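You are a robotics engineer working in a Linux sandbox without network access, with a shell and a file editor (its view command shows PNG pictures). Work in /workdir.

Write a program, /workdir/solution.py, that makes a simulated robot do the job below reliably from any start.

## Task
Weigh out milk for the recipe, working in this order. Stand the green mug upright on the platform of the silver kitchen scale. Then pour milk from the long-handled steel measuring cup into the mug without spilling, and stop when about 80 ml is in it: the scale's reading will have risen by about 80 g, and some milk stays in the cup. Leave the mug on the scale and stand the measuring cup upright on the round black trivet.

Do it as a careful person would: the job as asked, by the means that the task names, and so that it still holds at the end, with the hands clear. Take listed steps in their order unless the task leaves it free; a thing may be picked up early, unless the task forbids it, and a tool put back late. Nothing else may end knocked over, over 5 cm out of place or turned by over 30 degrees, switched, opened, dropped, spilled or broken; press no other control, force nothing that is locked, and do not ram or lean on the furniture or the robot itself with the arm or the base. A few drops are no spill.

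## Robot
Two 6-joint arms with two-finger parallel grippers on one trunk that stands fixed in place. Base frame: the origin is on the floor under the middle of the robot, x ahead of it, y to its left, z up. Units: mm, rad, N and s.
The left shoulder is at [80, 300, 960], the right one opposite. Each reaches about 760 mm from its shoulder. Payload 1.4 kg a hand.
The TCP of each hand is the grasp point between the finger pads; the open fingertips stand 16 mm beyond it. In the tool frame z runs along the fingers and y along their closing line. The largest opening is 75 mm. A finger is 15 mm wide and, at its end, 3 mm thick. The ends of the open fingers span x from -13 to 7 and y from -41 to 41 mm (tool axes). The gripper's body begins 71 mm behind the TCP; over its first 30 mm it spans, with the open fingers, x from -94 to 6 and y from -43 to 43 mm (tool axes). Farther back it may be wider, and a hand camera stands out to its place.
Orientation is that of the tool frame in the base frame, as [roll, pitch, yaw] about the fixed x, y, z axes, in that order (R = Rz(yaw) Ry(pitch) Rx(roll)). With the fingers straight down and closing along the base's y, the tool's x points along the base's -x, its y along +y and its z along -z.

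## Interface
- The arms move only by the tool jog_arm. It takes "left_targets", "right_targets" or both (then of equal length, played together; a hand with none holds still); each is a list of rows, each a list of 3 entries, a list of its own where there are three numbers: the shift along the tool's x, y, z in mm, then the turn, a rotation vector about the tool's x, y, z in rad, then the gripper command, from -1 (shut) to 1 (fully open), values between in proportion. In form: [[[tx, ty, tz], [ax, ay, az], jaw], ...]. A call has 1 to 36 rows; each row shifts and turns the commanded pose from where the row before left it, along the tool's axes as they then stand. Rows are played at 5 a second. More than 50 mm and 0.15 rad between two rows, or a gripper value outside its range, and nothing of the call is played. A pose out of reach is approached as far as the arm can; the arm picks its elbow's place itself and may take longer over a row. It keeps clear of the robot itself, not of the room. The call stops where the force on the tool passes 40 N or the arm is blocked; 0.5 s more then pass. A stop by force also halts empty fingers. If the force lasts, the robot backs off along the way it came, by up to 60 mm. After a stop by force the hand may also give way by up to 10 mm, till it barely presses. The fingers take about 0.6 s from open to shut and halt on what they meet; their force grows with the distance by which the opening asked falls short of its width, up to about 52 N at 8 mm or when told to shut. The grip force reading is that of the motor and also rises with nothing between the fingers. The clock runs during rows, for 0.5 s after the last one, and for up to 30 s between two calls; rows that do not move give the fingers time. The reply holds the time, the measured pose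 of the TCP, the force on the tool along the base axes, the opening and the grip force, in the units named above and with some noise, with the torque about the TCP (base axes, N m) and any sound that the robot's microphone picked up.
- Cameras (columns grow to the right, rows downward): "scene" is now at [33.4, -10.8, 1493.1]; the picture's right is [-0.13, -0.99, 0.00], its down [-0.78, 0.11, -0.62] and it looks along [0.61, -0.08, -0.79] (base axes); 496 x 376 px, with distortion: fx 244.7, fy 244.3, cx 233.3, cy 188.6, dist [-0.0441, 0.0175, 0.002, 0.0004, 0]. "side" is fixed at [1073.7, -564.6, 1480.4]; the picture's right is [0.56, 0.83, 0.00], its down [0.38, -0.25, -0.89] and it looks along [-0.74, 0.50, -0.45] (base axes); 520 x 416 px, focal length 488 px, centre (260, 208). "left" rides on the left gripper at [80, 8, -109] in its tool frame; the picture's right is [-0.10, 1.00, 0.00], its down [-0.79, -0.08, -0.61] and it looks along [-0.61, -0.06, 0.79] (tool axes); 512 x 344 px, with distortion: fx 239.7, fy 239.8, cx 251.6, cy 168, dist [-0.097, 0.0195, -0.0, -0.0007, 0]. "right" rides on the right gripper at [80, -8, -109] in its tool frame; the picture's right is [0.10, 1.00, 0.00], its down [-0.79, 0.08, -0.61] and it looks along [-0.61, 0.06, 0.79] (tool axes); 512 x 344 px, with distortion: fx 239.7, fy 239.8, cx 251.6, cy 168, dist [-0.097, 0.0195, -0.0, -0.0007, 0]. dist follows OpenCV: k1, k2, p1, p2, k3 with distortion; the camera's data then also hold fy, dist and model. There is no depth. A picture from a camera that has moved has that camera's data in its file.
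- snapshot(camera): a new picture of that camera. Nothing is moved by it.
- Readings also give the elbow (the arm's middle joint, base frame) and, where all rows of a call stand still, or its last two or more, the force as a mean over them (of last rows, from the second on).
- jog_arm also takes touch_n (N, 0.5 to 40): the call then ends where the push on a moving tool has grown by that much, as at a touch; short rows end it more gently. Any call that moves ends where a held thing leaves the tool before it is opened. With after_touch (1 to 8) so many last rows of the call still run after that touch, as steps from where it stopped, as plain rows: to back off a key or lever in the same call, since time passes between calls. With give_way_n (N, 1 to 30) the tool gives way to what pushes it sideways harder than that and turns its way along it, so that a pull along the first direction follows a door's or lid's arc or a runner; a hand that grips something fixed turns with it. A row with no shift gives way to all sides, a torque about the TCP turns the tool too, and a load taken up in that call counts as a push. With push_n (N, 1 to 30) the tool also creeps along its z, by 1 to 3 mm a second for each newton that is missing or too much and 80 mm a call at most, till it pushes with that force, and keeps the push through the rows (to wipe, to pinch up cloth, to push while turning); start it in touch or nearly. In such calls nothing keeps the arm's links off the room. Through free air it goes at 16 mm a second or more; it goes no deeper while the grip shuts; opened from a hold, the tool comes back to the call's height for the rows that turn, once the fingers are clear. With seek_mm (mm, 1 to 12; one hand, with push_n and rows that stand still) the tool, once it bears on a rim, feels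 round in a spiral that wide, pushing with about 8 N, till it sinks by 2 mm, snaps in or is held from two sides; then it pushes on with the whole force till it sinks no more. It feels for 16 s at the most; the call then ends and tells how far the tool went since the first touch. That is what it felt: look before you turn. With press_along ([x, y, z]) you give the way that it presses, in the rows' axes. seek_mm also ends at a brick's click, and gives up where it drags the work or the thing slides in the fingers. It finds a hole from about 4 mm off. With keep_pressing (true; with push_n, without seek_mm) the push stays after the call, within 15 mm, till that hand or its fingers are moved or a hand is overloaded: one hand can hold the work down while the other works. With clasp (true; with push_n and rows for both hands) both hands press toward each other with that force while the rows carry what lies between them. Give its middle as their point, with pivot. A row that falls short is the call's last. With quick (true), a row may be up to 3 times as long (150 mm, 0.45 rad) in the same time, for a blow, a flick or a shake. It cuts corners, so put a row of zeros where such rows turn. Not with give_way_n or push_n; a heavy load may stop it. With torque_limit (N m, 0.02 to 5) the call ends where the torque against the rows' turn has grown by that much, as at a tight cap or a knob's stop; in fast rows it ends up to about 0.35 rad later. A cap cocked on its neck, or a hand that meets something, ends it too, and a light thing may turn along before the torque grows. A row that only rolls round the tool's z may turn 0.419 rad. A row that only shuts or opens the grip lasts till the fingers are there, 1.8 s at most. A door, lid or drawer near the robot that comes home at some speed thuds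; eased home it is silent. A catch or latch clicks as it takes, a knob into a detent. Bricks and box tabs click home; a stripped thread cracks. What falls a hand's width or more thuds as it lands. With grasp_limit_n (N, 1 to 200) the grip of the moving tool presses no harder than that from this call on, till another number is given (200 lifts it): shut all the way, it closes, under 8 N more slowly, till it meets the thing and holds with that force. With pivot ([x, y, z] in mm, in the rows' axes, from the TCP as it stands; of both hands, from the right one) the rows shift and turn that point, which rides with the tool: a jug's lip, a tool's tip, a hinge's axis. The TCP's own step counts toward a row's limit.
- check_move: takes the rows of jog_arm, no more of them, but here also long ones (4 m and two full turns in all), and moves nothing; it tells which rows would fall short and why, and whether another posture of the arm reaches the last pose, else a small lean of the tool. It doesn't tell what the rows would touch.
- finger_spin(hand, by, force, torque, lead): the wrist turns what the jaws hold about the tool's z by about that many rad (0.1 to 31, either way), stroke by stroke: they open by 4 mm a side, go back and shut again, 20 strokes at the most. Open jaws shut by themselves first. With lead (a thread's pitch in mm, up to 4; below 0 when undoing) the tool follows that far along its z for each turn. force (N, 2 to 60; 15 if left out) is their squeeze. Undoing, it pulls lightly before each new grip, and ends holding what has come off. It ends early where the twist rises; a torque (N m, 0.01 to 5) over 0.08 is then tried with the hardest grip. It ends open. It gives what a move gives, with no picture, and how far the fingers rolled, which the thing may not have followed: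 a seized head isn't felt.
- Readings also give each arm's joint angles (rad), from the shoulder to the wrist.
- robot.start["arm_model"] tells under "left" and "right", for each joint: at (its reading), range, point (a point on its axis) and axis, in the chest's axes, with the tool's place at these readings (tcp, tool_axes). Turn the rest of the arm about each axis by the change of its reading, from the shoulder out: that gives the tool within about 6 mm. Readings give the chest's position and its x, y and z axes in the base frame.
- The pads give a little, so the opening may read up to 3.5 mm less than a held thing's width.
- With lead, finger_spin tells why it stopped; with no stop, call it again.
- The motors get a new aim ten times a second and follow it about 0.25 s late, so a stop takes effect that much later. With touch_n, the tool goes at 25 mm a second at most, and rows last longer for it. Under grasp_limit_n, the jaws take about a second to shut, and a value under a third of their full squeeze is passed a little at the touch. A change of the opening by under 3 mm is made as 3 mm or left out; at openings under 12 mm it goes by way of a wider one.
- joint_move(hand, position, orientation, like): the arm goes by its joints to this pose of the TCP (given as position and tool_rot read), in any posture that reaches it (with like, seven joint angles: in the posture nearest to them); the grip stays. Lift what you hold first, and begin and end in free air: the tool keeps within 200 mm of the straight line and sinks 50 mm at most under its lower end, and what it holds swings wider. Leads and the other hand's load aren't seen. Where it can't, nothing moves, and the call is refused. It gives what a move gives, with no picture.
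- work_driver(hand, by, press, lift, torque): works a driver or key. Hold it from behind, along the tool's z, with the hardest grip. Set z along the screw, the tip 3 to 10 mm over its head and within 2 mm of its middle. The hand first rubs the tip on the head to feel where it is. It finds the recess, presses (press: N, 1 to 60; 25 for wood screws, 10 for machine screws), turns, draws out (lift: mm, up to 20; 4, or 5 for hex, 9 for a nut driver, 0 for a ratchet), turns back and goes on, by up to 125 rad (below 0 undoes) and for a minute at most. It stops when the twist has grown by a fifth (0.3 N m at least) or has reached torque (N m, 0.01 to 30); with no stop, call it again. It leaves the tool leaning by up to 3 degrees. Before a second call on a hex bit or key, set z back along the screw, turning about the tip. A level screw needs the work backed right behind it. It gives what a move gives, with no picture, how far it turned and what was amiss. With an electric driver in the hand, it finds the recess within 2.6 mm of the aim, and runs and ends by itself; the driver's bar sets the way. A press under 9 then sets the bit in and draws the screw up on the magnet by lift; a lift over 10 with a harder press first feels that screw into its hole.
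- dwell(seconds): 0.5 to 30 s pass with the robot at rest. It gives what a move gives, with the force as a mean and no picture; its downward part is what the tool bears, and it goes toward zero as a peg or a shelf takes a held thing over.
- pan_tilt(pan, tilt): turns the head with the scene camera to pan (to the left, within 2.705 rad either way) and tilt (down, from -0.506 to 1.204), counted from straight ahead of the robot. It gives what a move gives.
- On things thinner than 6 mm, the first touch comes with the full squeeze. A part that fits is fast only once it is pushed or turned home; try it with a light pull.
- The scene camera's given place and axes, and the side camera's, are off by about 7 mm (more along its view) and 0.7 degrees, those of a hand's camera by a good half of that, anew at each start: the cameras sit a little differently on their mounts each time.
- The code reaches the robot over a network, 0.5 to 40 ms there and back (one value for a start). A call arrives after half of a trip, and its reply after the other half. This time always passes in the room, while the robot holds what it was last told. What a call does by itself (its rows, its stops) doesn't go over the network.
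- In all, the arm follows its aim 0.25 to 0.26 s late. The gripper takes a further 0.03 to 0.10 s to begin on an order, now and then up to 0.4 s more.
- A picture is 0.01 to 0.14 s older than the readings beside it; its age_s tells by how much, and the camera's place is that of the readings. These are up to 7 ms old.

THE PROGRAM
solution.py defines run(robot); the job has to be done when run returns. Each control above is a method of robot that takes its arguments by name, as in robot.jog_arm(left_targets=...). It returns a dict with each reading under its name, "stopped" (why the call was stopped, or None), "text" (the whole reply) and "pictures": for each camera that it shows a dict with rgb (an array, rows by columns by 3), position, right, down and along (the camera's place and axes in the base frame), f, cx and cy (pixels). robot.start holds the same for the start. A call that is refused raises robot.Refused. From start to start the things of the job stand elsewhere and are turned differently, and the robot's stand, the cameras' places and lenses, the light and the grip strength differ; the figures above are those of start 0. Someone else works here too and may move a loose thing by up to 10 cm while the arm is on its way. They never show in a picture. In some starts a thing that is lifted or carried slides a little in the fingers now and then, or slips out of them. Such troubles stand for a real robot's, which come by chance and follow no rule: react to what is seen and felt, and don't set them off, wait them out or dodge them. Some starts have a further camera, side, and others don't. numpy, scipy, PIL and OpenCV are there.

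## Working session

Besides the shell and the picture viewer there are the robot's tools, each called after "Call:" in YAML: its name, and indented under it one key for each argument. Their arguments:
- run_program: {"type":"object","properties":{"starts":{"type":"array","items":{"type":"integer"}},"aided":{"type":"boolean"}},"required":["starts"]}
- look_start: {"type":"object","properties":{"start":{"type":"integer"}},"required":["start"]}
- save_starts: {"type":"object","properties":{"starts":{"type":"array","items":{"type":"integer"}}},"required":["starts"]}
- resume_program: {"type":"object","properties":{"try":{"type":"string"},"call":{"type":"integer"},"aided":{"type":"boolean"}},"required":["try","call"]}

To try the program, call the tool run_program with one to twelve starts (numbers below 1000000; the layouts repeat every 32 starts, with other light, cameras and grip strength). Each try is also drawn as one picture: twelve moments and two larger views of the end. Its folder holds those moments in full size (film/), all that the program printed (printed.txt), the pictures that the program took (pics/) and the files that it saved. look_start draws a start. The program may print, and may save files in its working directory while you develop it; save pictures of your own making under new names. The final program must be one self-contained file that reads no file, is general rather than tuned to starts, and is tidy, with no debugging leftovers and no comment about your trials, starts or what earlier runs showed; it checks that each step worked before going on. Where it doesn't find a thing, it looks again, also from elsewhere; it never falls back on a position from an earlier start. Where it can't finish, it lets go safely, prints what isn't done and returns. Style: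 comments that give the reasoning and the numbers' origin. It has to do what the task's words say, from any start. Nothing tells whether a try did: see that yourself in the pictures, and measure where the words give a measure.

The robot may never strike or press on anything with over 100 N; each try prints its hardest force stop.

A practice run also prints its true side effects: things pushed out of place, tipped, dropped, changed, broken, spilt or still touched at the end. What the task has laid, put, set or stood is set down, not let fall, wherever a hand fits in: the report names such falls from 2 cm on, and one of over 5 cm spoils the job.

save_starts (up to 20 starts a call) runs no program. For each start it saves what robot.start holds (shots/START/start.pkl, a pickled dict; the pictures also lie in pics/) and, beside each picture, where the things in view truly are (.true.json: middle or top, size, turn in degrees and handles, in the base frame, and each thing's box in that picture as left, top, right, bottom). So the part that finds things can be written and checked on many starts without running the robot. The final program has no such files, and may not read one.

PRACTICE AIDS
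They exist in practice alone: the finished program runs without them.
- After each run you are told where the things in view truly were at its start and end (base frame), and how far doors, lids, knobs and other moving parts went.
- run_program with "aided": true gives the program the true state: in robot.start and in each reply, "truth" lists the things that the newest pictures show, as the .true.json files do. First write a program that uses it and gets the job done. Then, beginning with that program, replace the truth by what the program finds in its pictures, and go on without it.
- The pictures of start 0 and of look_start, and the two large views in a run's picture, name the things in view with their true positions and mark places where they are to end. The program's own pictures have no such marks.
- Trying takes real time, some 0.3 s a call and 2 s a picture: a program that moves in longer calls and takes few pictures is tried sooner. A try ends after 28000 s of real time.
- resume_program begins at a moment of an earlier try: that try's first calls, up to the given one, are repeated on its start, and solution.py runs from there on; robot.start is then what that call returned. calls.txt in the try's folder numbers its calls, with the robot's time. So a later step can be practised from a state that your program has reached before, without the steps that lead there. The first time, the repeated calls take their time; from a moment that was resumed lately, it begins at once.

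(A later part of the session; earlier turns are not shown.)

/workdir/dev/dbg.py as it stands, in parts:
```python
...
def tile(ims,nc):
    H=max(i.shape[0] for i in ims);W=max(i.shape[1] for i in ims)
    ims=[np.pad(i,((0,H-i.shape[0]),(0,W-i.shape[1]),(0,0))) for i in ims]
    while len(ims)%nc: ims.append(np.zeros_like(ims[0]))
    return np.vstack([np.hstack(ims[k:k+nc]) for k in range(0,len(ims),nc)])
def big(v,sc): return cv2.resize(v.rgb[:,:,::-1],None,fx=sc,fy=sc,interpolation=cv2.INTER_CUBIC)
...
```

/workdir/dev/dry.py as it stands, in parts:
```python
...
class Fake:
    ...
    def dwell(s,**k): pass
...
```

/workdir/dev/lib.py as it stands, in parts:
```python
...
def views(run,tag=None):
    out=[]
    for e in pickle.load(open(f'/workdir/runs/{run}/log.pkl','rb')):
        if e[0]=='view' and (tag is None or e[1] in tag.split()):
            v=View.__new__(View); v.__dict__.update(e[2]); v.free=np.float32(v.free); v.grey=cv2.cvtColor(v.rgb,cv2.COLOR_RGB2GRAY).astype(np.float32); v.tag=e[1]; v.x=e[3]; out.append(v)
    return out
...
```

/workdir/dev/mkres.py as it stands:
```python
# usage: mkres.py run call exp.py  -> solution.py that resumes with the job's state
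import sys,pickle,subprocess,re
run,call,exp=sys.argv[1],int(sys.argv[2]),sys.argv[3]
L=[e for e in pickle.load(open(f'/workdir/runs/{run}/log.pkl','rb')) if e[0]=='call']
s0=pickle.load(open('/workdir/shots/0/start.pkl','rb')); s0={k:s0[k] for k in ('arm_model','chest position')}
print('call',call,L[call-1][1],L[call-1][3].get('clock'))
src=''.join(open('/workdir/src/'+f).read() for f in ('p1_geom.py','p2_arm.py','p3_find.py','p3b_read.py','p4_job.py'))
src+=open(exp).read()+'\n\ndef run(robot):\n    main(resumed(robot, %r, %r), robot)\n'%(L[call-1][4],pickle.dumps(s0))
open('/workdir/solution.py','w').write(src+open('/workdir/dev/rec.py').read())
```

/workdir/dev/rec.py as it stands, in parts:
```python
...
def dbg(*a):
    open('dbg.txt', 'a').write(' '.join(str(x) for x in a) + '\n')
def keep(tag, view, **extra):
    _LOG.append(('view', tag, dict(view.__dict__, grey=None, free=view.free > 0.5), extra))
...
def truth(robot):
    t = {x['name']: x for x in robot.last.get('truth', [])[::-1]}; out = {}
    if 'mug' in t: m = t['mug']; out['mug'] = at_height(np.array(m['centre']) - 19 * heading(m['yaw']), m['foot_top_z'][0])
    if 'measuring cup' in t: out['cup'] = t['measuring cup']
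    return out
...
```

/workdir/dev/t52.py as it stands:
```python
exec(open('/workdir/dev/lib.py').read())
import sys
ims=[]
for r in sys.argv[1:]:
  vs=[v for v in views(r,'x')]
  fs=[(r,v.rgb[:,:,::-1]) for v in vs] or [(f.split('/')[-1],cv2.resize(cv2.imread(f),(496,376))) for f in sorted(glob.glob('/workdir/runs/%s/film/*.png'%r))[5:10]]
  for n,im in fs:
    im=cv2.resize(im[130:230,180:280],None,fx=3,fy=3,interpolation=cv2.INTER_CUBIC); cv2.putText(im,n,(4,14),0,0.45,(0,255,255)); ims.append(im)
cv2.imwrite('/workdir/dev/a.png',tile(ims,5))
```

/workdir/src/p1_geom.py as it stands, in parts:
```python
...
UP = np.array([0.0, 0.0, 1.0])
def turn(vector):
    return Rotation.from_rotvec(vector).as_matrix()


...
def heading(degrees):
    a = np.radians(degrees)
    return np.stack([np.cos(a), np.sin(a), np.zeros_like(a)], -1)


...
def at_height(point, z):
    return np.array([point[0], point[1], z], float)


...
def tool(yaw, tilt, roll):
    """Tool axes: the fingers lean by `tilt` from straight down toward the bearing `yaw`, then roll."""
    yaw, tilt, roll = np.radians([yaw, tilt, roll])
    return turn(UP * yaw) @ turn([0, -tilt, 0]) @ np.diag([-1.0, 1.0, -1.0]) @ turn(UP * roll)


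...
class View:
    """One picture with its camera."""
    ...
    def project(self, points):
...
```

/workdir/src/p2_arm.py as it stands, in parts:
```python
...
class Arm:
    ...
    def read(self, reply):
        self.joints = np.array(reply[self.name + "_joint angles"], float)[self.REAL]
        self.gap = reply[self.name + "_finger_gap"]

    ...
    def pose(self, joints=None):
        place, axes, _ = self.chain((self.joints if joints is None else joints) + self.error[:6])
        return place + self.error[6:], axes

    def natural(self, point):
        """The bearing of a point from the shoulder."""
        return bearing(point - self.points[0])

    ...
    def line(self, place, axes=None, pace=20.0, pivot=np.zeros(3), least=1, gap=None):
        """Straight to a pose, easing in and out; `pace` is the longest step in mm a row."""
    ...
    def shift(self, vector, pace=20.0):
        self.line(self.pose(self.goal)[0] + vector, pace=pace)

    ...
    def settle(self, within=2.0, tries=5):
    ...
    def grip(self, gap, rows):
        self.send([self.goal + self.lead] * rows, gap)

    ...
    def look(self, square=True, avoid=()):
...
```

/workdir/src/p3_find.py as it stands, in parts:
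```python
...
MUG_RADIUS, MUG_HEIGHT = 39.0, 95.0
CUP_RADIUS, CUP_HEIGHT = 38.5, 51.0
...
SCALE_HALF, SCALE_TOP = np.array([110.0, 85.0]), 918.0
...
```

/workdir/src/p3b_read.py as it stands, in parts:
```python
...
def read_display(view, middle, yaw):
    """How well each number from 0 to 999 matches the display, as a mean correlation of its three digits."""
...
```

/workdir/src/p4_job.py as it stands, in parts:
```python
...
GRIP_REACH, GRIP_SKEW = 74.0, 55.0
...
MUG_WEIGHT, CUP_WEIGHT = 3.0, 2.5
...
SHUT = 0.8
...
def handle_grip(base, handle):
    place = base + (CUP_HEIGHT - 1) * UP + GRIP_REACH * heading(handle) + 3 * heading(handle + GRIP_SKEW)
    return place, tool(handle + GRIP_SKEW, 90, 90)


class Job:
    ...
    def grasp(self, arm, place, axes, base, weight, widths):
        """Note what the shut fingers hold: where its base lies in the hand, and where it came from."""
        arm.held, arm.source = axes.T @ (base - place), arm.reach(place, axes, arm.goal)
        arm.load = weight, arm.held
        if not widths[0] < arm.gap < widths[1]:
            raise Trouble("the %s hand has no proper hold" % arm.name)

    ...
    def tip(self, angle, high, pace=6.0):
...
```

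View /workdir/dev/a.png

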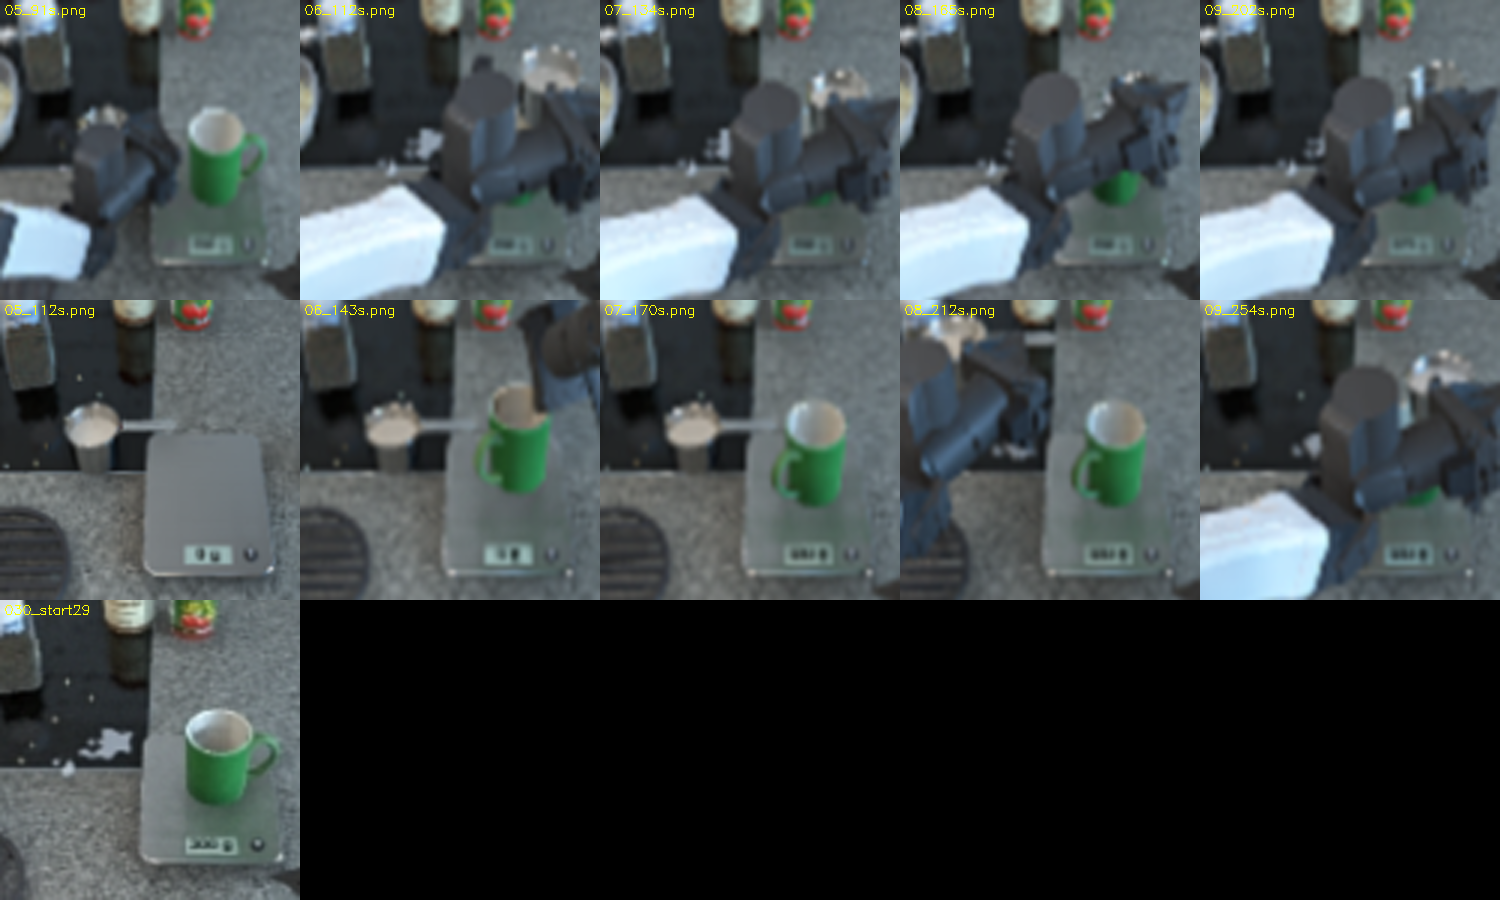

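```bash
cd /workdir && cat > src/expF.py <<'E'
def main(job, robot):
    arm = job.left
    place, axes = handle_grip(job.cup, job.cup_handle)
    def cup(): c = truth(robot).get('cup', {}); return c.get('centre'), c.get('tilt')
    # closing speed of the free right hand
    for limit in (200, 20, 7, 3, 1):
        r = robot.jog_arm(right_targets=[[[0,0,0],[0,0,0],-0.36]] * 4, grasp_limit_n=200); t = r['clock']; g = r['right_finger_gap']
        r = robot.jog_arm(right_targets=[[[0,0,0],[0,0,0],-1]], grasp_limit_n=limit); dbg('limit', limit, g, '%.2f' % (r['clock'] - t), r['right_finger_gap'], r['right_grip_force'])
        r = robot.jog_arm(right_targets=[[[0,0,0],[0,0,0],-0.36]] * 4, grasp_limit_n=200); t = r['clock']; g = r['right_finger_gap']
        r = robot.jog_arm(right_targets=[[[0,0,-0.5],[0,0,0],-1]], grasp_limit_n=limit); dbg('   moving', g, '%.2f' % (r['clock'] - t), r['right_finger_gap'])
    for k in range(3):
        t = robot.last['clock']; r = robot.jog_arm(left_targets=[[[0,0,0],[0,0,0],-1]], grasp_limit_n=3); dbg('%.2f' % (r['clock'] - t), r['left_finger_gap'], r['left_grip_force']); robot.snapshot(camera='scene'); dbg(cup()); robot.last['clock'] = r['clock']
    r = robot.jog_arm(left_targets=[[[0,0,0],[0,0,0],-1]] * 3, grasp_limit_n=200); arm.read(r); arm.jaw = -1.0; dbg(r['left_finger_gap'], r['left_grip_force']); robot.snapshot(camera='scene'); dbg(cup())
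    job.grasp(arm, place, axes, job.cup, CUP_WEIGHT, (SHUT, 6))
    arm.line(place + 25 * UP, axes, pace=5)
    arm.line(at_height(place, SCALE_TOP + MUG_HEIGHT + CUP_HEIGHT + 50) - 60 * heading(arm.natural(place)), pace=10)
    arm.shift([-150, 200, 0], pace=10)
    keep('x', View(robot.snapshot(camera='scene')['pictures']['scene']))
E
python3 dev/mkres.py 028_start29 59 src/expF.py
```

```text
call 59 snapshot None
```

Call:
resume_program:
  try: "028_start29"
  call: 59
  aided: true

```text
start 29: the program ran to its end; ended at 149 s after 33 calls; force stops 0; side effects: cup is still touched; picture: runs/031_start29/film.png
truly, at the start (base frame, mm): mug middle [537.0, -343.0, 947.0], turned -126.0 degrees; kitchen scale pan top [588.0, -50.0, 918.0], turned -90.0 degrees; measuring cup middle [659.0, 73.0, 926.0], turned -90.0 degrees; trivet top [428.0, 254.0, 918.0], turned -165.0 degrees; trivet middle [428.0, 254.0, 909.0], turned -165.0 degrees; crumb tub middle [722.0, 375.0, 926.0], turned -73.0 degrees
truly, at the end (base frame, mm): mug middle [582.0, -77.0, 965.0], turned -88.0 degrees; kitchen scale pan top [588.0, -50.0, 918.0], turned -90.0 degrees; measuring cup middle [453.0, 296.0, 1100.0], turned -90.0 degrees; trivet top [428.0, 254.0, 918.0], turned -165.0 degrees; kitchen scale tare button middle [484.0, -105.0, 919.0], slid to -0.0 (shut 0.0, open 2.0); kitchen scale middle [570.0, -50.0, 909.0], turned -90.0 degrees; trivet middle [428.0, 254.0, 909.0], turned -165.0 degrees; top right drawer unit drawer middle [559.0, -200.0, 781.0], slid to 0.0 (shut 0.0, open 475.0); crumb tub middle [722.0, 375.0, 926.0], turned -73.0 degrees; second right drawer unit drawer middle [559.0, -200.0, 637.0], slid to 0.0 (shut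 0.0, open 475.0); herb jar lid middle [834.0, 243.0, 1028.0], turned 11.0 degrees; herb jar middle [834.0, 243.0, 967.0], turned 11.0 degrees; mayonnaise-coated cauliflower slice middle [685.0, 561.0, 908.0], turned -84.0 degrees
truly, parts that move: kitchen scale tare button slides from 0 (shut) to 2 (open) mm: -0 at the start, -0 to -0 on the way, -0 at the end; top right drawer unit drawer slides from 0 (shut) to 475 (open) mm: 0 at the start, 0 to 0 on the way, 0 at the end; second right drawer unit drawer slides from 0 (shut) to 475 (open) mm: 0 at the start, 0 to 0 on the way, 0 at the end
```

```bash
cd /workdir && cat runs/031_start29/dbg.txt; python3 dev/t52.py 030_start29 031_start29
```

```text
limit 200 24.0 0.90 0.0 43.5
   moving 24.0 0.90 0.0
limit 20 24.0 1.90 0.0 0.1
   moving 24.0 1.70 0.0
limit 7 24.0 1.90 0.0 10.4
   moving 24.0 2.00 0.0
limit 3 24.0 1.90 0.0 11.1
   moving 24.0 1.90 0.0
limit 1 24.0 1.90 0.0 10.5
   moving 24.0 1.90 0.0
2.00 2.2 29.1
([657.0, 75.0, 933.0], 9)
0.70 2.2 28.8
([657.0, 75.0, 933.0], 9)
0.70 2.2 28.9
([657.0, 75.0, 933.0], 8)
2.2 29.5
([657.0, 75.0, 933.0], 8)
```

View /workdir/dev/a.png

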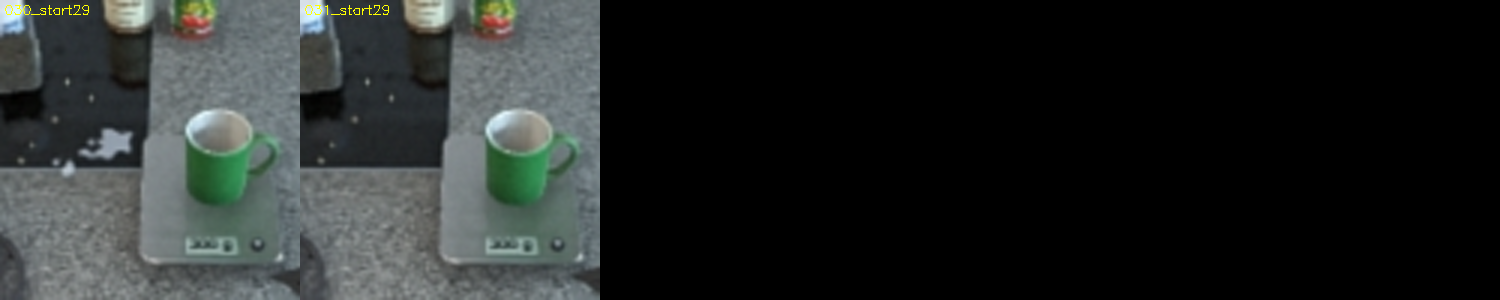

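```bash
cd /workdir && python3 - <<'E'
import pickle
for run,rng in (('028_start29',range(59,63)),('031_start29',range(26,32)),('028_start21',range(118,122))):
    L=[e for e in pickle.load(open(f'/workdir/runs/{run}/log.pkl','rb')) if e[0]=='call']
    print(run,[(L[i][3].get('left_finger_gap'),L[i][3].get('left_grip_force')) for i in rng])
E
cat > src/expF.py <<'E'
def main(job, robot):
    arm = job.left
    place, axes = handle_grip(job.cup, job.cup_handle)
    def cup(): c = truth(robot).get('cup', {}); return c.get('centre'), c.get('tilt')
    for jaw in (-0.66, -0.36, 0.3):
      for limit in (3, 20):
        r = robot.jog_arm(right_targets=[[[0,0,0],[0,0,0],jaw]] * 4, grasp_limit_n=200); t = r['clock']; g = r['right_finger_gap']
        r = robot.jog_arm(right_targets=[[[0,0,0],[0,0,0],-1]], grasp_limit_n=limit); dbg('limit', limit, g, '%.2f' % (r['clock'] - t), r['right_finger_gap'], r['right_grip_force'])
    yaw = job.cup_handle + GRIP_SKEW
    arm.line(place + 4 * UP, turn(np.radians(5) * axes[:, 2]) @ tool(yaw, 90 - 13, 90), pace=6)
    arm.settle(1.5)
    t = robot.last['clock']; r = robot.jog_arm(left_targets=[[[0,0,0],[0,0,0],-1]], grasp_limit_n=3); dbg('%.2f' % (r['clock'] - t), r['left_finger_gap'], r['left_grip_force']); robot.snapshot(camera='scene'); dbg(cup())
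    r = robot.jog_arm(left_targets=[[[0,0,0],[0,0,0],-1]] * 3, grasp_limit_n=200); arm.read(r); arm.jaw = -1.0; dbg(r['left_finger_gap'], r['left_grip_force']); robot.snapshot(camera='scene'); dbg(cup())
    job.grasp(arm, place, axes, job.cup, CUP_WEIGHT, (SHUT, 6))
    arm.line(place + 25 * UP, axes, pace=5)
    arm.line(at_height(place, SCALE_TOP + MUG_HEIGHT + CUP_HEIGHT + 50) - 60 * heading(arm.natural(place)), pace=10)
    arm.shift([-150, 200, 0], pace=10)
    dbg(robot.last['left_grip_force'])
    keep('x', View(robot.snapshot(camera='scene')['pictures']['scene']))
E
python3 dev/mkres.py 028_start29 59 src/expF.py
```

```text
028_start29 [(2.0, 57.2), (2.0, 57.0), (2.0, 57.3), (2.0, 57.1)]
031_start29 [(2.2, 29.5), (None, None), (2.2, 29.4), (2.2, 29.2), (2.2, 29.2), (2.2, 29.1)]
028_start21 [(2.4, 51.4), (2.4, 50.8), (2.4, 51.2), (2.4, 51.0)]
call 59 snapshot None
```

Call:
resume_program:
  try: "028_start29"
  call: 59
  aided: true

```text
start 29: the program ran to its end; ended at 143 s after 24 calls; force stops 0; side effects: cup is still touched; something was spilt; picture: runs/032_start29/film.png
truly, at the start (base frame, mm): mug middle [537.0, -343.0, 947.0], turned -126.0 degrees; kitchen scale pan top [588.0, -50.0, 918.0], turned -90.0 degrees; measuring cup middle [659.0, 73.0, 926.0], turned -90.0 degrees; trivet top [428.0, 254.0, 918.0], turned -165.0 degrees; trivet middle [428.0, 254.0, 909.0], turned -165.0 degrees; crumb tub middle [722.0, 375.0, 926.0], turned -73.0 degrees
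truly, at the end (base frame, mm): mug middle [582.0, -77.0, 965.0], turned -88.0 degrees; kitchen scale pan top [588.0, -50.0, 918.0], turned -90.0 degrees; measuring cup middle [452.0, 299.0, 1101.0], turned -91.0 degrees; trivet top [428.0, 254.0, 918.0], turned -165.0 degrees; kitchen scale tare button middle [484.0, -105.0, 919.0], slid to -0.0 (shut 0.0, open 2.0); kitchen scale middle [570.0, -50.0, 909.0], turned -90.0 degrees; trivet middle [428.0, 254.0, 909.0], turned -165.0 degrees; top right drawer unit drawer middle [559.0, -200.0, 781.0], slid to 0.0 (shut 0.0, open 475.0); crumb tub middle [722.0, 375.0, 926.0], turned -73.0 degrees; second right drawer unit drawer middle [559.0, -200.0, 637.0], slid to 0.0 (shut 0.0, open 475.0); herb jar lid middle [834.0, 243.0, 1028.0], turned 11.0 degrees; herb jar middle [834.0, 243.0, 967.0], turned 11.0 degrees; mayonnaise-coated cauliflower slice middle [685.0, 561.0, 908.0], turned -84.0 degrees
truly, parts that move: kitchen scale tare button slides from 0 (shut) to 2 (open) mm: -0 at the start, -0 to -0 on the way, -0 at the end; top right drawer unit drawer slides from 0 (shut) to 475 (open) mm: 0 at the start, 0 to 0 on the way, 0 at the end; second right drawer unit drawer slides from 0 (shut) to 475 (open) mm: 0 at the start, 0 to 0 on the way, 0 at the end
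```

```bash
cd /workdir && cat runs/032_start29/dbg.txt; python3 dev/t52.py 031_start29 032_start29
```

```text
limit 3 13.0 1.10 0.0 0.1
limit 20 13.0 1.30 0.0 4.1
limit 3 24.0 1.90 0.0 11.3
limit 20 24.0 1.70 0.2 0.1
limit 3 49.0 3.50 0.0 0.1
limit 20 48.5 3.70 0.0 43.8
1.70 2.5 56.8
([656.0, 77.0, 932.0], 16)
2.0 57.1
([656.0, 77.0, 932.0], 16)
56.7
```

View /workdir/dev/a.png

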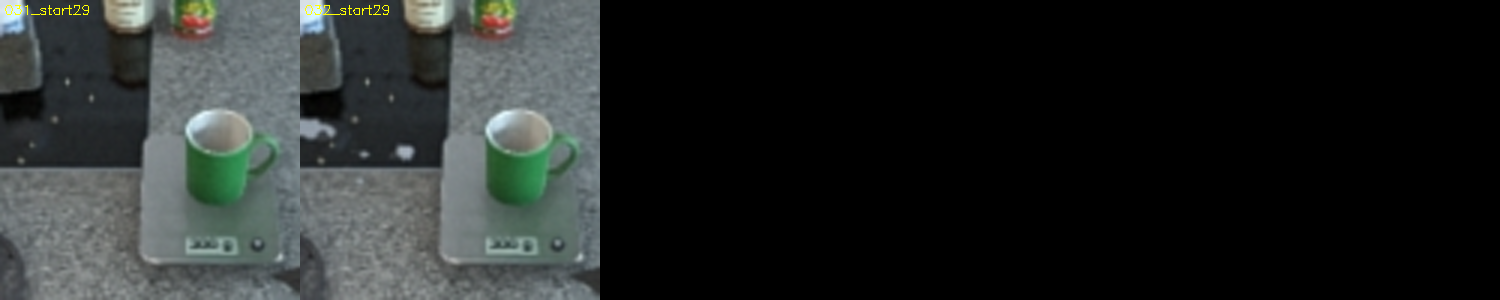

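```bash
cd /workdir && cat > src/expF.py <<'E'
def main(job, robot):
    arm = job.left
    place, axes = handle_grip(job.cup, job.cup_handle)
    def cup(): robot.snapshot(camera='scene'); c = truth(robot).get('cup', {}); return c.get('centre'), c.get('tilt'), c.get('foot_top_z')
    yaw = job.cup_handle + GRIP_SKEW
    arm.line(place + 8 * UP, turn(np.radians(5) * axes[:, 2]) @ tool(yaw, 90 - 1.5, 90), pace=6)
    arm.settle(1.5)
    dbg(arm.pose()[0] - place, cup(), arm.points, arm.tip[0])
    keep('y', arm.look(False)); keep('y', View(robot.snapshot(camera='side')['pictures']['side'])); keep('y', job.right.look(False))
    arm.grip(0, rows=5); dbg(arm.gap, cup())
    job.grasp(arm, place, axes, job.cup, CUP_WEIGHT, (SHUT, 6))
    arm.line(place + 25 * UP, axes, pace=5)
    arm.line(at_height(place, SCALE_TOP + MUG_HEIGHT + CUP_HEIGHT + 50) - 60 * heading(arm.natural(place)), pace=10)
    arm.shift([-150, 200, 0], pace=10)
    dbg(robot.last['left_grip_force'])
    keep('x', View(robot.snapshot(camera='scene')['pictures']['scene']))
E
python3 dev/mkres.py 028_start29 59 src/expF.py
```

```text
call 59 snapshot None
```

Call:
resume_program:
  try: "028_start29"
  call: 59
  aided: true

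```text
start 29: the program ran to its end; ended at 119 s after 17 calls; force stops 0; side effects: cup is still touched; picture: runs/033_start29/film.png
truly, at the start (base frame, mm): mug middle [537.0, -343.0, 947.0], turned -126.0 degrees; kitchen scale pan top [588.0, -50.0, 918.0], turned -90.0 degrees; measuring cup middle [659.0, 73.0, 926.0], turned -90.0 degrees; trivet top [428.0, 254.0, 918.0], turned -165.0 degrees; trivet middle [428.0, 254.0, 909.0], turned -165.0 degrees; crumb tub middle [722.0, 375.0, 926.0], turned -73.0 degrees
truly, at the end (base frame, mm): mug middle [582.0, -77.0, 965.0], turned -88.0 degrees; kitchen scale pan top [588.0, -50.0, 918.0], turned -90.0 degrees; measuring cup middle [453.0, 302.0, 1100.0], turned -88.0 degrees; trivet top [428.0, 254.0, 918.0], turned -165.0 degrees; kitchen scale tare button middle [484.0, -105.0, 919.0], slid to -0.0 (shut 0.0, open 2.0); kitchen scale middle [570.0, -50.0, 909.0], turned -90.0 degrees; trivet middle [428.0, 254.0, 909.0], turned -165.0 degrees; top right drawer unit drawer middle [559.0, -200.0, 781.0], slid to 0.0 (shut 0.0, open 475.0); crumb tub middle [722.0, 375.0, 926.0], turned -73.0 degrees; second right drawer unit drawer middle [559.0, -200.0, 637.0], slid to 0.0 (shut 0.0, open 475.0); herb jar lid middle [834.0, 243.0, 1028.0], turned 11.0 degrees; herb jar middle [834.0, 243.0, 967.0], turned 11.0 degrees; mayonnaise-coated cauliflower slice middle [685.0, 561.0, 908.0], turned -84.0 degrees
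truly, parts that move: kitchen scale tare button slides from 0 (shut) to 2 (open) mm: -0 at the start, -0 to -0 on the way, -0 at the end; top right drawer unit drawer slides from 0 (shut) to 475 (open) mm: 0 at the start, 0 to 0 on the way, 0 at the end; second right drawer unit drawer slides from 0 (shut) to 475 (open) mm: 0 at the start, 0 to 0 on the way, 0 at the end
```

```bash
cd /workdir && cat runs/033_start29/dbg.txt; python3 - <<'E'
exec(open('/workdir/dev/lib.py').read())
vs=views('033_start29','y'); x=views('033_start29','x')[0]
c=np.int32(vs[1].project(np.array([560,120,950.])))
ims=[big(vs[0],1.0),cv2.resize(vs[1].rgb[c[1]-50:c[1]+50,c[0]-70:c[0]+70,::-1],None,fx=3.6,fy=3.6,interpolation=cv2.INTER_CUBIC),big(vs[2],1.0),cv2.resize(x.rgb[130:230,180:280,::-1],None,fx=3,fy=3,interpolation=cv2.INTER_CUBIC)]
cv2.imwrite('/workdir/dev/a.png',tile(ims,2))
E
```

```text
[-0.1 -1.5 12.3] ([660.0, 73.0, 930.0], 3, [899.0, 962.0]) [[  59.8  300.   919.1]
 [  79.8  300.   960. ]
 [ 101.9  300.1 1223.1]
 [ 349.1  301.  1273.5]
 [ 388.8  301.2 1199.6]
 [ 349.4  300.8 1164.2]] [ 305.7  300.2 1033.1]
2.0 ([662.0, 80.0, 944.0], 4, [912.0, 977.0])
57.7
```

View /workdir/dev/a.png

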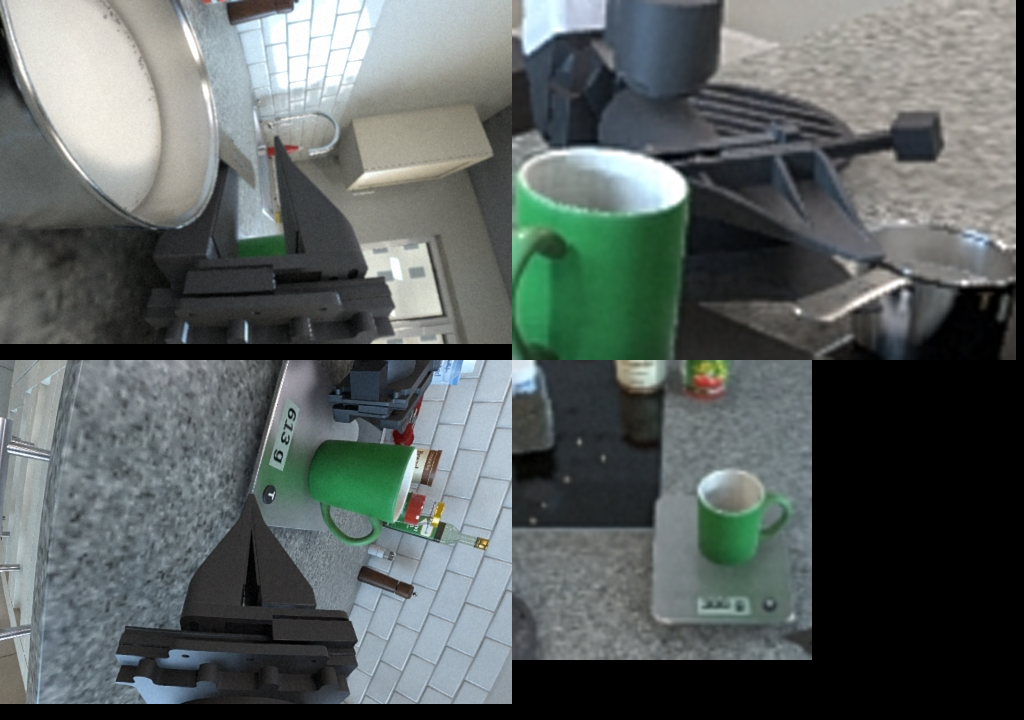

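```bash
cd /workdir && cat > src/expF.py <<'E'
def main(job, robot):
    arm = job.left
    place, axes = handle_grip(job.cup, job.cup_handle)
    def cup(): robot.snapshot(camera='scene'); c = truth(robot).get('cup', {}); return c.get('centre'), c.get('tilt'), c.get('foot_top_z')
    yaw = job.cup_handle + GRIP_SKEW
    job.empty = None
    for u, p, r in ((4, 7, 3), (4, 9, 3), (4, 7, 8), (6, 6, 5), (8, 5, 5), (8, 4, 8), (10, 4, 5), (10, 3, 8), (12, 3, 5), (12, 2, 9), (14, 2, 6), (12, 0, 12), (4, 5, 3), (0, 7, 3)):
        arm.line(place + u * UP, turn(np.radians(r) * axes[:, 2]) @ tool(yaw, 90 - p, 90), pace=6)
        arm.settle(1.5, 3)
        v = job.right.look(False); s = read_display(v, job.scale, job.scale_yaw); P, A = arm.pose()
        dbg((u, p, r), 'is u %.1f p %.1f r %.1f' % (P[2] - place[2], -np.degrees(A[2, 2]), -np.degrees(A[2, 0])), s.argmax(), cup())
        keep('y', v)
E
python3 dev/mkres.py 028_start29 59 src/expF.py
```

```text
call 59 snapshot None
```

Call:
resume_program:
  try: "028_start29"
  call: 59
  aided: true

```text
start 29: the program ran to its end; ended at 137 s after 68 calls; force stops 0; side effects: scale is still touched; picture: runs/034_start29/film.png
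truly, at the start (base frame, mm): mug middle [537.0, -343.0, 947.0], turned -126.0 degrees; kitchen scale pan top [588.0, -50.0, 918.0], turned -90.0 degrees; measuring cup middle [659.0, 73.0, 926.0], turned -90.0 degrees; trivet top [428.0, 254.0, 918.0], turned -165.0 degrees; trivet middle [428.0, 254.0, 909.0], turned -165.0 degrees; crumb tub middle [722.0, 375.0, 926.0], turned -73.0 degrees
truly, at the end (base frame, mm): mug middle [582.0, -77.0, 965.0], turned -88.0 degrees; kitchen scale pan top [588.0, -50.0, 918.0], turned -90.0 degrees; measuring cup middle [661.0, 60.0, 926.0], turned -88.0 degrees; kitchen scale tare button middle [484.0, -105.0, 919.0], slid to -0.0 (shut 0.0, open 2.0); kitchen scale middle [570.0, -50.0, 909.0], turned -90.0 degrees; top right drawer unit drawer middle [559.0, -200.0, 781.0], slid to 0.0 (shut 0.0, open 475.0); herb jar middle [834.0, 243.0, 967.0], turned 11.0 degrees; herb jar lid middle [834.0, 243.0, 1028.0], turned 11.0 degrees; trivet middle [428.0, 254.0, 909.0], turned -165.0 degrees; jar of pasta sauce middle [970.0, -40.0, 979.0], turned -80.0 degrees; lid middle [970.0, -40.0, 1054.0], turned -80.0 degrees; crumb tub middle [722.0, 375.0, 926.0], turned -73.0 degrees; breadcrumb canister middle [1000.0, 70.0, 960.0], turned -100.0 degrees; breadcrumb canister lid middle [1000.0, 70.0, 1019.0], turned -100.0 degrees; grated topping canister middle [927.0, 279.0, 956.0], turned -70.0 degrees; topping canister lid middle [927.0, 279.0, 1011.0], turned -70.0 degrees
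truly, parts that move: kitchen scale tare button slides from 0 (shut) to 2 (open) mm: -0 at the start, -0 to -0 on the way, -0 at the end; top right drawer unit drawer slides from 0 (shut) to 475 (open) mm: 0 at the start, 0 to 0 on the way, 0 at the end
```

```bash
cd /workdir && cat runs/034_start29/dbg.txt; python3 - <<'E'
exec(open('/workdir/dev/lib.py').read())
vs=views('034_start29','y')
ims=[cv2.resize(np.rot90(vs[i].rgb[0:130,250:440,::-1],1).copy(),None,fx=3,fy=3,interpolation=cv2.INTER_CUBIC) for i in (0,1,8,12)]
cv2.imwrite('/workdir/dev/a.png',tile(ims,4))
E
```

```text
(4, 7, 3) is u 2.9 p 7.2 r -3.2 300 ([659.0, 73.0, 926.0], 0, [900.0, 952.0])
(4, 9, 3) is u 4.6 p 9.0 r -3.1 300 ([659.0, 73.0, 926.0], 0, [900.0, 952.0])
(4, 7, 8) is u 10.1 p 6.1 r -8.0 661 ([660.0, 72.0, 930.0], 3, [899.0, 960.0])
(6, 6, 5) is u 6.5 p 6.0 r -4.9 300 ([659.0, 70.0, 926.0], 0, [900.0, 952.0])
(8, 5, 5) is u 6.9 p 4.8 r -4.8 399 ([659.0, 70.0, 927.0], 1, [900.0, 954.0])
(8, 4, 8) is u 14.0 p 3.0 r -7.8 605 ([660.0, 70.0, 932.0], 5, [899.0, 965.0])
(10, 4, 5) is u 10.2 p 3.5 r -5.0 394 ([660.0, 68.0, 928.0], 2, [900.0, 956.0])
(10, 3, 8) is u 14.1 p 2.1 r -7.8 630 ([660.0, 68.0, 933.0], 5, [899.0, 967.0])
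(12, 3, 5) is u 11.1 p 2.7 r -4.9 391 ([660.0, 67.0, 929.0], 2, [899.0, 959.0])
(12, 2, 9) is u 17.5 p 1.0 r -8.8 676 ([660.0, 67.0, 935.0], 7, [898.0, 972.0])
(14, 2, 6) is u 12.7 p 1.8 r -5.7 429 ([660.0, 65.0, 931.0], 4, [899.0, 963.0])
(12, 0, 12) is u 25.1 p -2.1 r -11.9 894 ([661.0, 66.0, 942.0], 13, [897.0, 986.0])
(4, 5, 3) is u 5.1 p 4.8 r -3.1 421 ([661.0, 60.0, 926.0], 0, [900.0, 952.0])
(0, 7, 3) is u 2.1 p 6.7 r -2.8 378 ([661.0, 60.0, 926.0], 0, [900.0, 952.0])
```

View /workdir/dev/a.png

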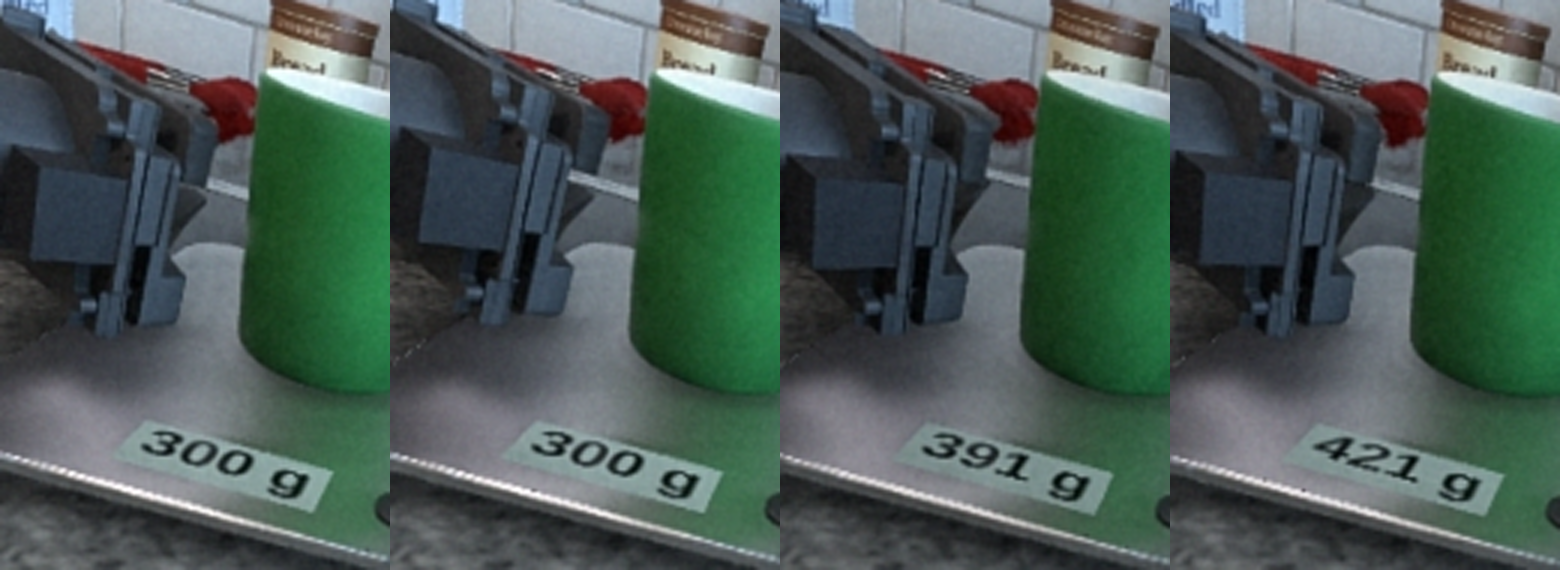

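```bash
cd /workdir && cat > src/expF.py <<'E'
def main(job, robot):
    arm = job.left
    place, axes = handle_grip(job.cup, job.cup_handle)
    def cup(): robot.snapshot(camera='scene'); c = truth(robot).get('cup', {}); return c.get('centre'), c.get('tilt'), c.get('yaw'), c.get('foot_top_z')
    yaw = job.cup_handle + GRIP_SKEW
    for k, limit in enumerate((100, 100, 60, 200, 200, 200)):
        u, p, r = 3, 2.5, -4
        arm.line(place + u * UP, turn(np.radians(r) * axes[:, 2]) @ tool(yaw, 90 - p, 90), pace=6)
        arm.settle(1.5, 3)
        v = job.right.look(False); s = read_display(v, job.scale, job.scale_yaw); P, A = arm.pose()
        dbg((u, p, r), 'is u %.1f p %.1f r %.1f' % (P[2] - place[2], -np.degrees(A[2, 2]), np.degrees(A[2, 0])), s.argmax(), cup())
        t = robot.dwell(seconds=1.0)['clock']
        r = robot.jog_arm(left_targets=[[[0,0,0],[0,0,0],-1]], grasp_limit_n=limit); dbg(limit, '%.2f' % (r['clock'] - t), r['left_finger_gap'], r['left_grip_force'], cup())
        r = robot.dwell(seconds=1.0); dbg('   ', r['left_grip_force']); arm.read(r); arm.jaw = -1.0
        if k < 5:
            arm.line(place - 2 * UP, pace=3)
            arm.grip(24, rows=8)
    job.grasp(arm, place, axes, job.cup, CUP_WEIGHT, (SHUT, 6))
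    arm.line(place + 25 * UP, axes, pace=5)
    arm.line(at_height(place, SCALE_TOP + MUG_HEIGHT + CUP_HEIGHT + 50) - 60 * heading(arm.natural(place)), pace=10)
    arm.shift([-150, 200, 0], pace=10)
    keep('x', View(robot.snapshot(camera='scene')['pictures']['scene']))
E
python3 dev/mkres.py 028_start29 59 src/expF.py
```

```text
call 59 snapshot None
```

Call:
resume_program:
  try: "028_start29"
  call: 59
  aided: true

```text
start 29: the program ran to its end; ended at 167 s after 67 calls; force stops 0; side effects: cup is still touched; picture: runs/035_start29/film.png
truly, at the start (base frame, mm): mug middle [537.0, -343.0, 947.0], turned -126.0 degrees; kitchen scale pan top [588.0, -50.0, 918.0], turned -90.0 degrees; measuring cup middle [659.0, 73.0, 926.0], turned -90.0 degrees; trivet top [428.0, 254.0, 918.0], turned -165.0 degrees; trivet middle [428.0, 254.0, 909.0], turned -165.0 degrees; crumb tub middle [722.0, 375.0, 926.0], turned -73.0 degrees
truly, at the end (base frame, mm): mug middle [582.0, -77.0, 965.0], turned -88.0 degrees; kitchen scale pan top [588.0, -50.0, 918.0], turned -90.0 degrees; measuring cup middle [450.0, 295.0, 1101.0], turned -87.0 degrees; trivet top [428.0, 254.0, 918.0], turned -165.0 degrees; kitchen scale tare button middle [484.0, -105.0, 919.0], slid to -0.0 (shut 0.0, open 2.0); kitchen scale middle [570.0, -50.0, 909.0], turned -90.0 degrees; trivet middle [428.0, 254.0, 909.0], turned -165.0 degrees; top right drawer unit drawer middle [559.0, -200.0, 781.0], slid to 0.0 (shut 0.0, open 475.0); crumb tub middle [722.0, 375.0, 926.0], turned -73.0 degrees; second right drawer unit drawer middle [559.0, -200.0, 637.0], slid to 0.0 (shut 0.0, open 475.0); herb jar lid middle [834.0, 243.0, 1028.0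], turned 11.0 degrees; herb jar middle [834.0, 243.0, 967.0], turned 11.0 degrees; mayonnaise-coated cauliflower slice middle [685.0, 561.0, 908.0], turned -84.0 degrees
truly, parts that move: kitchen scale tare button slides from 0 (shut) to 2 (open) mm: -0 at the start, -0 to -0 on the way, -0 at the end; top right drawer unit drawer slides from 0 (shut) to 475 (open) mm: 0 at the start, 0 to 0 on the way, 0 at the end; second right drawer unit drawer slides from 0 (shut) to 475 (open) mm: 0 at the start, 0 to 0 on the way, 0 at the end
```

```bash
cd /workdir && cat runs/035_start29/dbg.txt; python3 dev/t52.py 035_start29
```

```text
(3, 2.5, -4) is u 2.4 p 2.7 r -4.1 300 ([659.0, 73.0, 926.0], 0, -90.0, [900.0, 952.0])
100 1.00 2.0 56.6 ([658.0, 74.0, 930.0], 5, -90.0, [898.0, 962.0])
    56.9
(3, 2.5, -4) is u 2.1 p 2.7 r -4.0 300 ([658.0, 73.0, 926.0], 0, -89.0, [900.0, 952.0])
100 0.90 2.0 56.7 ([658.0, 73.0, 930.0], 5, -90.0, [899.0, 962.0])
    56.7
(3, 2.5, -4) is u 2.5 p 2.7 r -4.0 300 ([658.0, 73.0, 926.0], 0, -89.0, [900.0, 952.0])
60 0.90 2.0 56.9 ([657.0, 72.0, 930.0], 5, -90.0, [899.0, 962.0])
    57.0
(3, 2.5, -4) is u 2.4 p 2.5 r -4.1 300 ([657.0, 72.0, 926.0], 0, -89.0, [900.0, 952.0])
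200 0.90 2.0 57.3 ([656.0, 72.0, 930.0], 5, -89.0, [898.0, 962.0])
    56.9
(3, 2.5, -4) is u 2.0 p 2.7 r -4.1 300 ([657.0, 71.0, 926.0], 0, -88.0, [900.0, 952.0])
200 0.90 2.0 56.9 ([655.0, 71.0, 930.0], 5, -88.0, [899.0, 962.0])
    57.2
(3, 2.5, -4) is u 2.7 p 2.6 r -4.1 300 ([656.0, 71.0, 926.0], 0, -86.0, [900.0, 952.0])
200 0.90 2.0 57.2 ([655.0, 71.0, 930.0], 5, -87.0, [898.0, 962.0])
    56.8
```

View /workdir/dev/a.png

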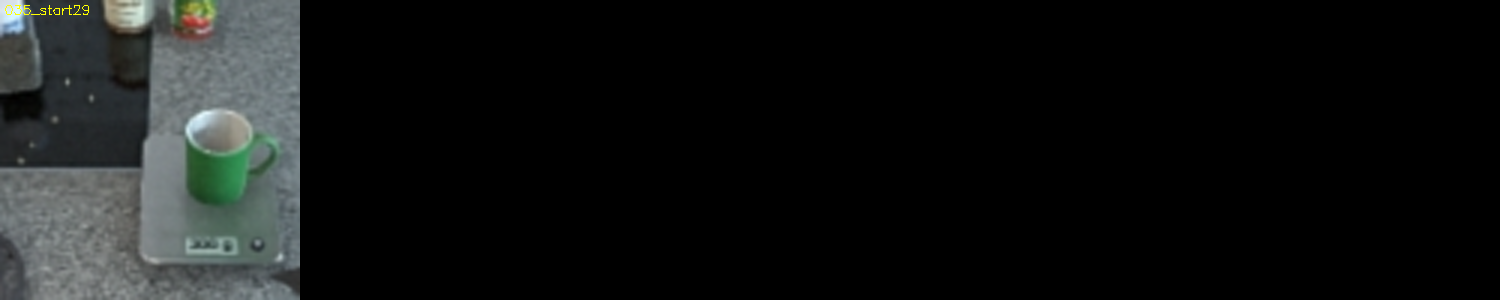

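```bash
cd /workdir && python3 - <<'E'
s=open('src/expF.py').read()
s=s.replace("(100, 100, 60, 200, 200, 200)","(45, 35, 35, 35, 25, 35)").replace("r = robot.dwell(seconds=1.0); dbg","r = robot.jog_arm(left_targets=[[[0,0,0],[0,0,0],-1]] * 3, grasp_limit_n=200); dbg")
open('src/expF.py','w').write(s)
import pickle,glob
for d in sorted(glob.glob('runs/02[78]*')):
    L=[e[3] for e in pickle.load(open(d+'/log.pkl','rb')) if e[0]=='call']
    print(d[5:],max(r.get('left_grip_force',0) for r in L),max(r.get('right_grip_force',0) for r in L),end='; ')
E
python3 dev/mkres.py 028_start29 59 src/expF.py
```

```text
027_start10 45.2 59.4; 027_start15 54.6 54.3; 027_start19 57.6 57.6; 027_start21 51.7 51.5; 027_start22 57.7 57.5; 027_start23 61.2 60.6; 027_start24 58.8 58.5; 027_start25 57.5 57.6; 027_start26 58.7 58.5; 027_start27 52.7 52.9; 027_start28 55.7 55.4; 027_start6 58.7 58.4; 028_start0 52.9 52.3; 028_start1 0.2 56.7; 028_start10 59.8 59.4; 028_start2 51.7 51.1; 028_start20 55.8 55.4; 028_start21 51.5 51.4; 028_start29 57.4 57.6; 028_start31 57.6 57.5; 028_start42 59.8 59.2; 028_start5 57.6 57.6; call 59 snapshot None
```

Call:
resume_program:
  try: "028_start29"
  call: 59
  aided: true

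```text
start 29: the program ran to its end; ended at 170 s after 69 calls; force stops 0; side effects: cup is still touched; picture: runs/036_start29/film.png
truly, at the start (base frame, mm): mug middle [537.0, -343.0, 947.0], turned -126.0 degrees; kitchen scale pan top [588.0, -50.0, 918.0], turned -90.0 degrees; measuring cup middle [659.0, 73.0, 926.0], turned -90.0 degrees; trivet top [428.0, 254.0, 918.0], turned -165.0 degrees; trivet middle [428.0, 254.0, 909.0], turned -165.0 degrees; crumb tub middle [722.0, 375.0, 926.0], turned -73.0 degrees
truly, at the end (base frame, mm): mug middle [582.0, -77.0, 965.0], turned -88.0 degrees; kitchen scale pan top [588.0, -50.0, 918.0], turned -90.0 degrees; measuring cup middle [451.0, 294.0, 1101.0], turned -88.0 degrees; trivet top [428.0, 254.0, 918.0], turned -165.0 degrees; kitchen scale tare button middle [484.0, -105.0, 919.0], slid to -0.0 (shut 0.0, open 2.0); kitchen scale middle [570.0, -50.0, 909.0], turned -90.0 degrees; trivet middle [428.0, 254.0, 909.0], turned -165.0 degrees; top right drawer unit drawer middle [559.0, -200.0, 781.0], slid to 0.0 (shut 0.0, open 475.0); crumb tub middle [722.0, 375.0, 926.0], turned -73.0 degrees; second right drawer unit drawer middle [559.0, -200.0, 637.0], slid to 0.0 (shut 0.0, open 475.0); herb jar lid middle [834.0, 243.0, 1028.0], turned 11.0 degrees; herb jar middle [834.0, 243.0, 967.0], turned 11.0 degrees; mayonnaise-coated cauliflower slice middle [685.0, 561.0, 908.0], turned -84.0 degrees
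truly, parts that move: kitchen scale tare button slides from 0 (shut) to 2 (open) mm: -0 at the start, -0 to -0 on the way, -0 at the end; top right drawer unit drawer slides from 0 (shut) to 475 (open) mm: 0 at the start, 0 to 0 on the way, 0 at the end; second right drawer unit drawer slides from 0 (shut) to 475 (open) mm: 0 at the start, 0 to 0 on the way, 0 at the end
```

```bash
cd /workdir && grep -v "^(3" runs/036_start29/dbg.txt
```

```text
45 1.20 2.0 56.5 ([658.0, 72.0, 930.0], 5, -90.0, [899.0, 961.0])
    57.2
35 1.30 2.2 56.6 ([658.0, 72.0, 930.0], 5, -90.0, [899.0, 962.0])
    57.2
35 2.10 2.2 34.5 ([657.0, 72.0, 930.0], 5, -89.0, [898.0, 962.0])
    56.5
35 1.40 2.2 31.7 ([656.0, 71.0, 930.0], 5, -89.0, [899.0, 962.0])
    31.6
25 2.50 2.5 23.2 ([656.0, 70.0, 930.0], 5, -89.0, [899.0, 961.0])
    57.1
35 1.50 2.2 31.6 ([656.0, 70.0, 930.0], 5, -88.0, [898.0, 962.0])
    31.5
```

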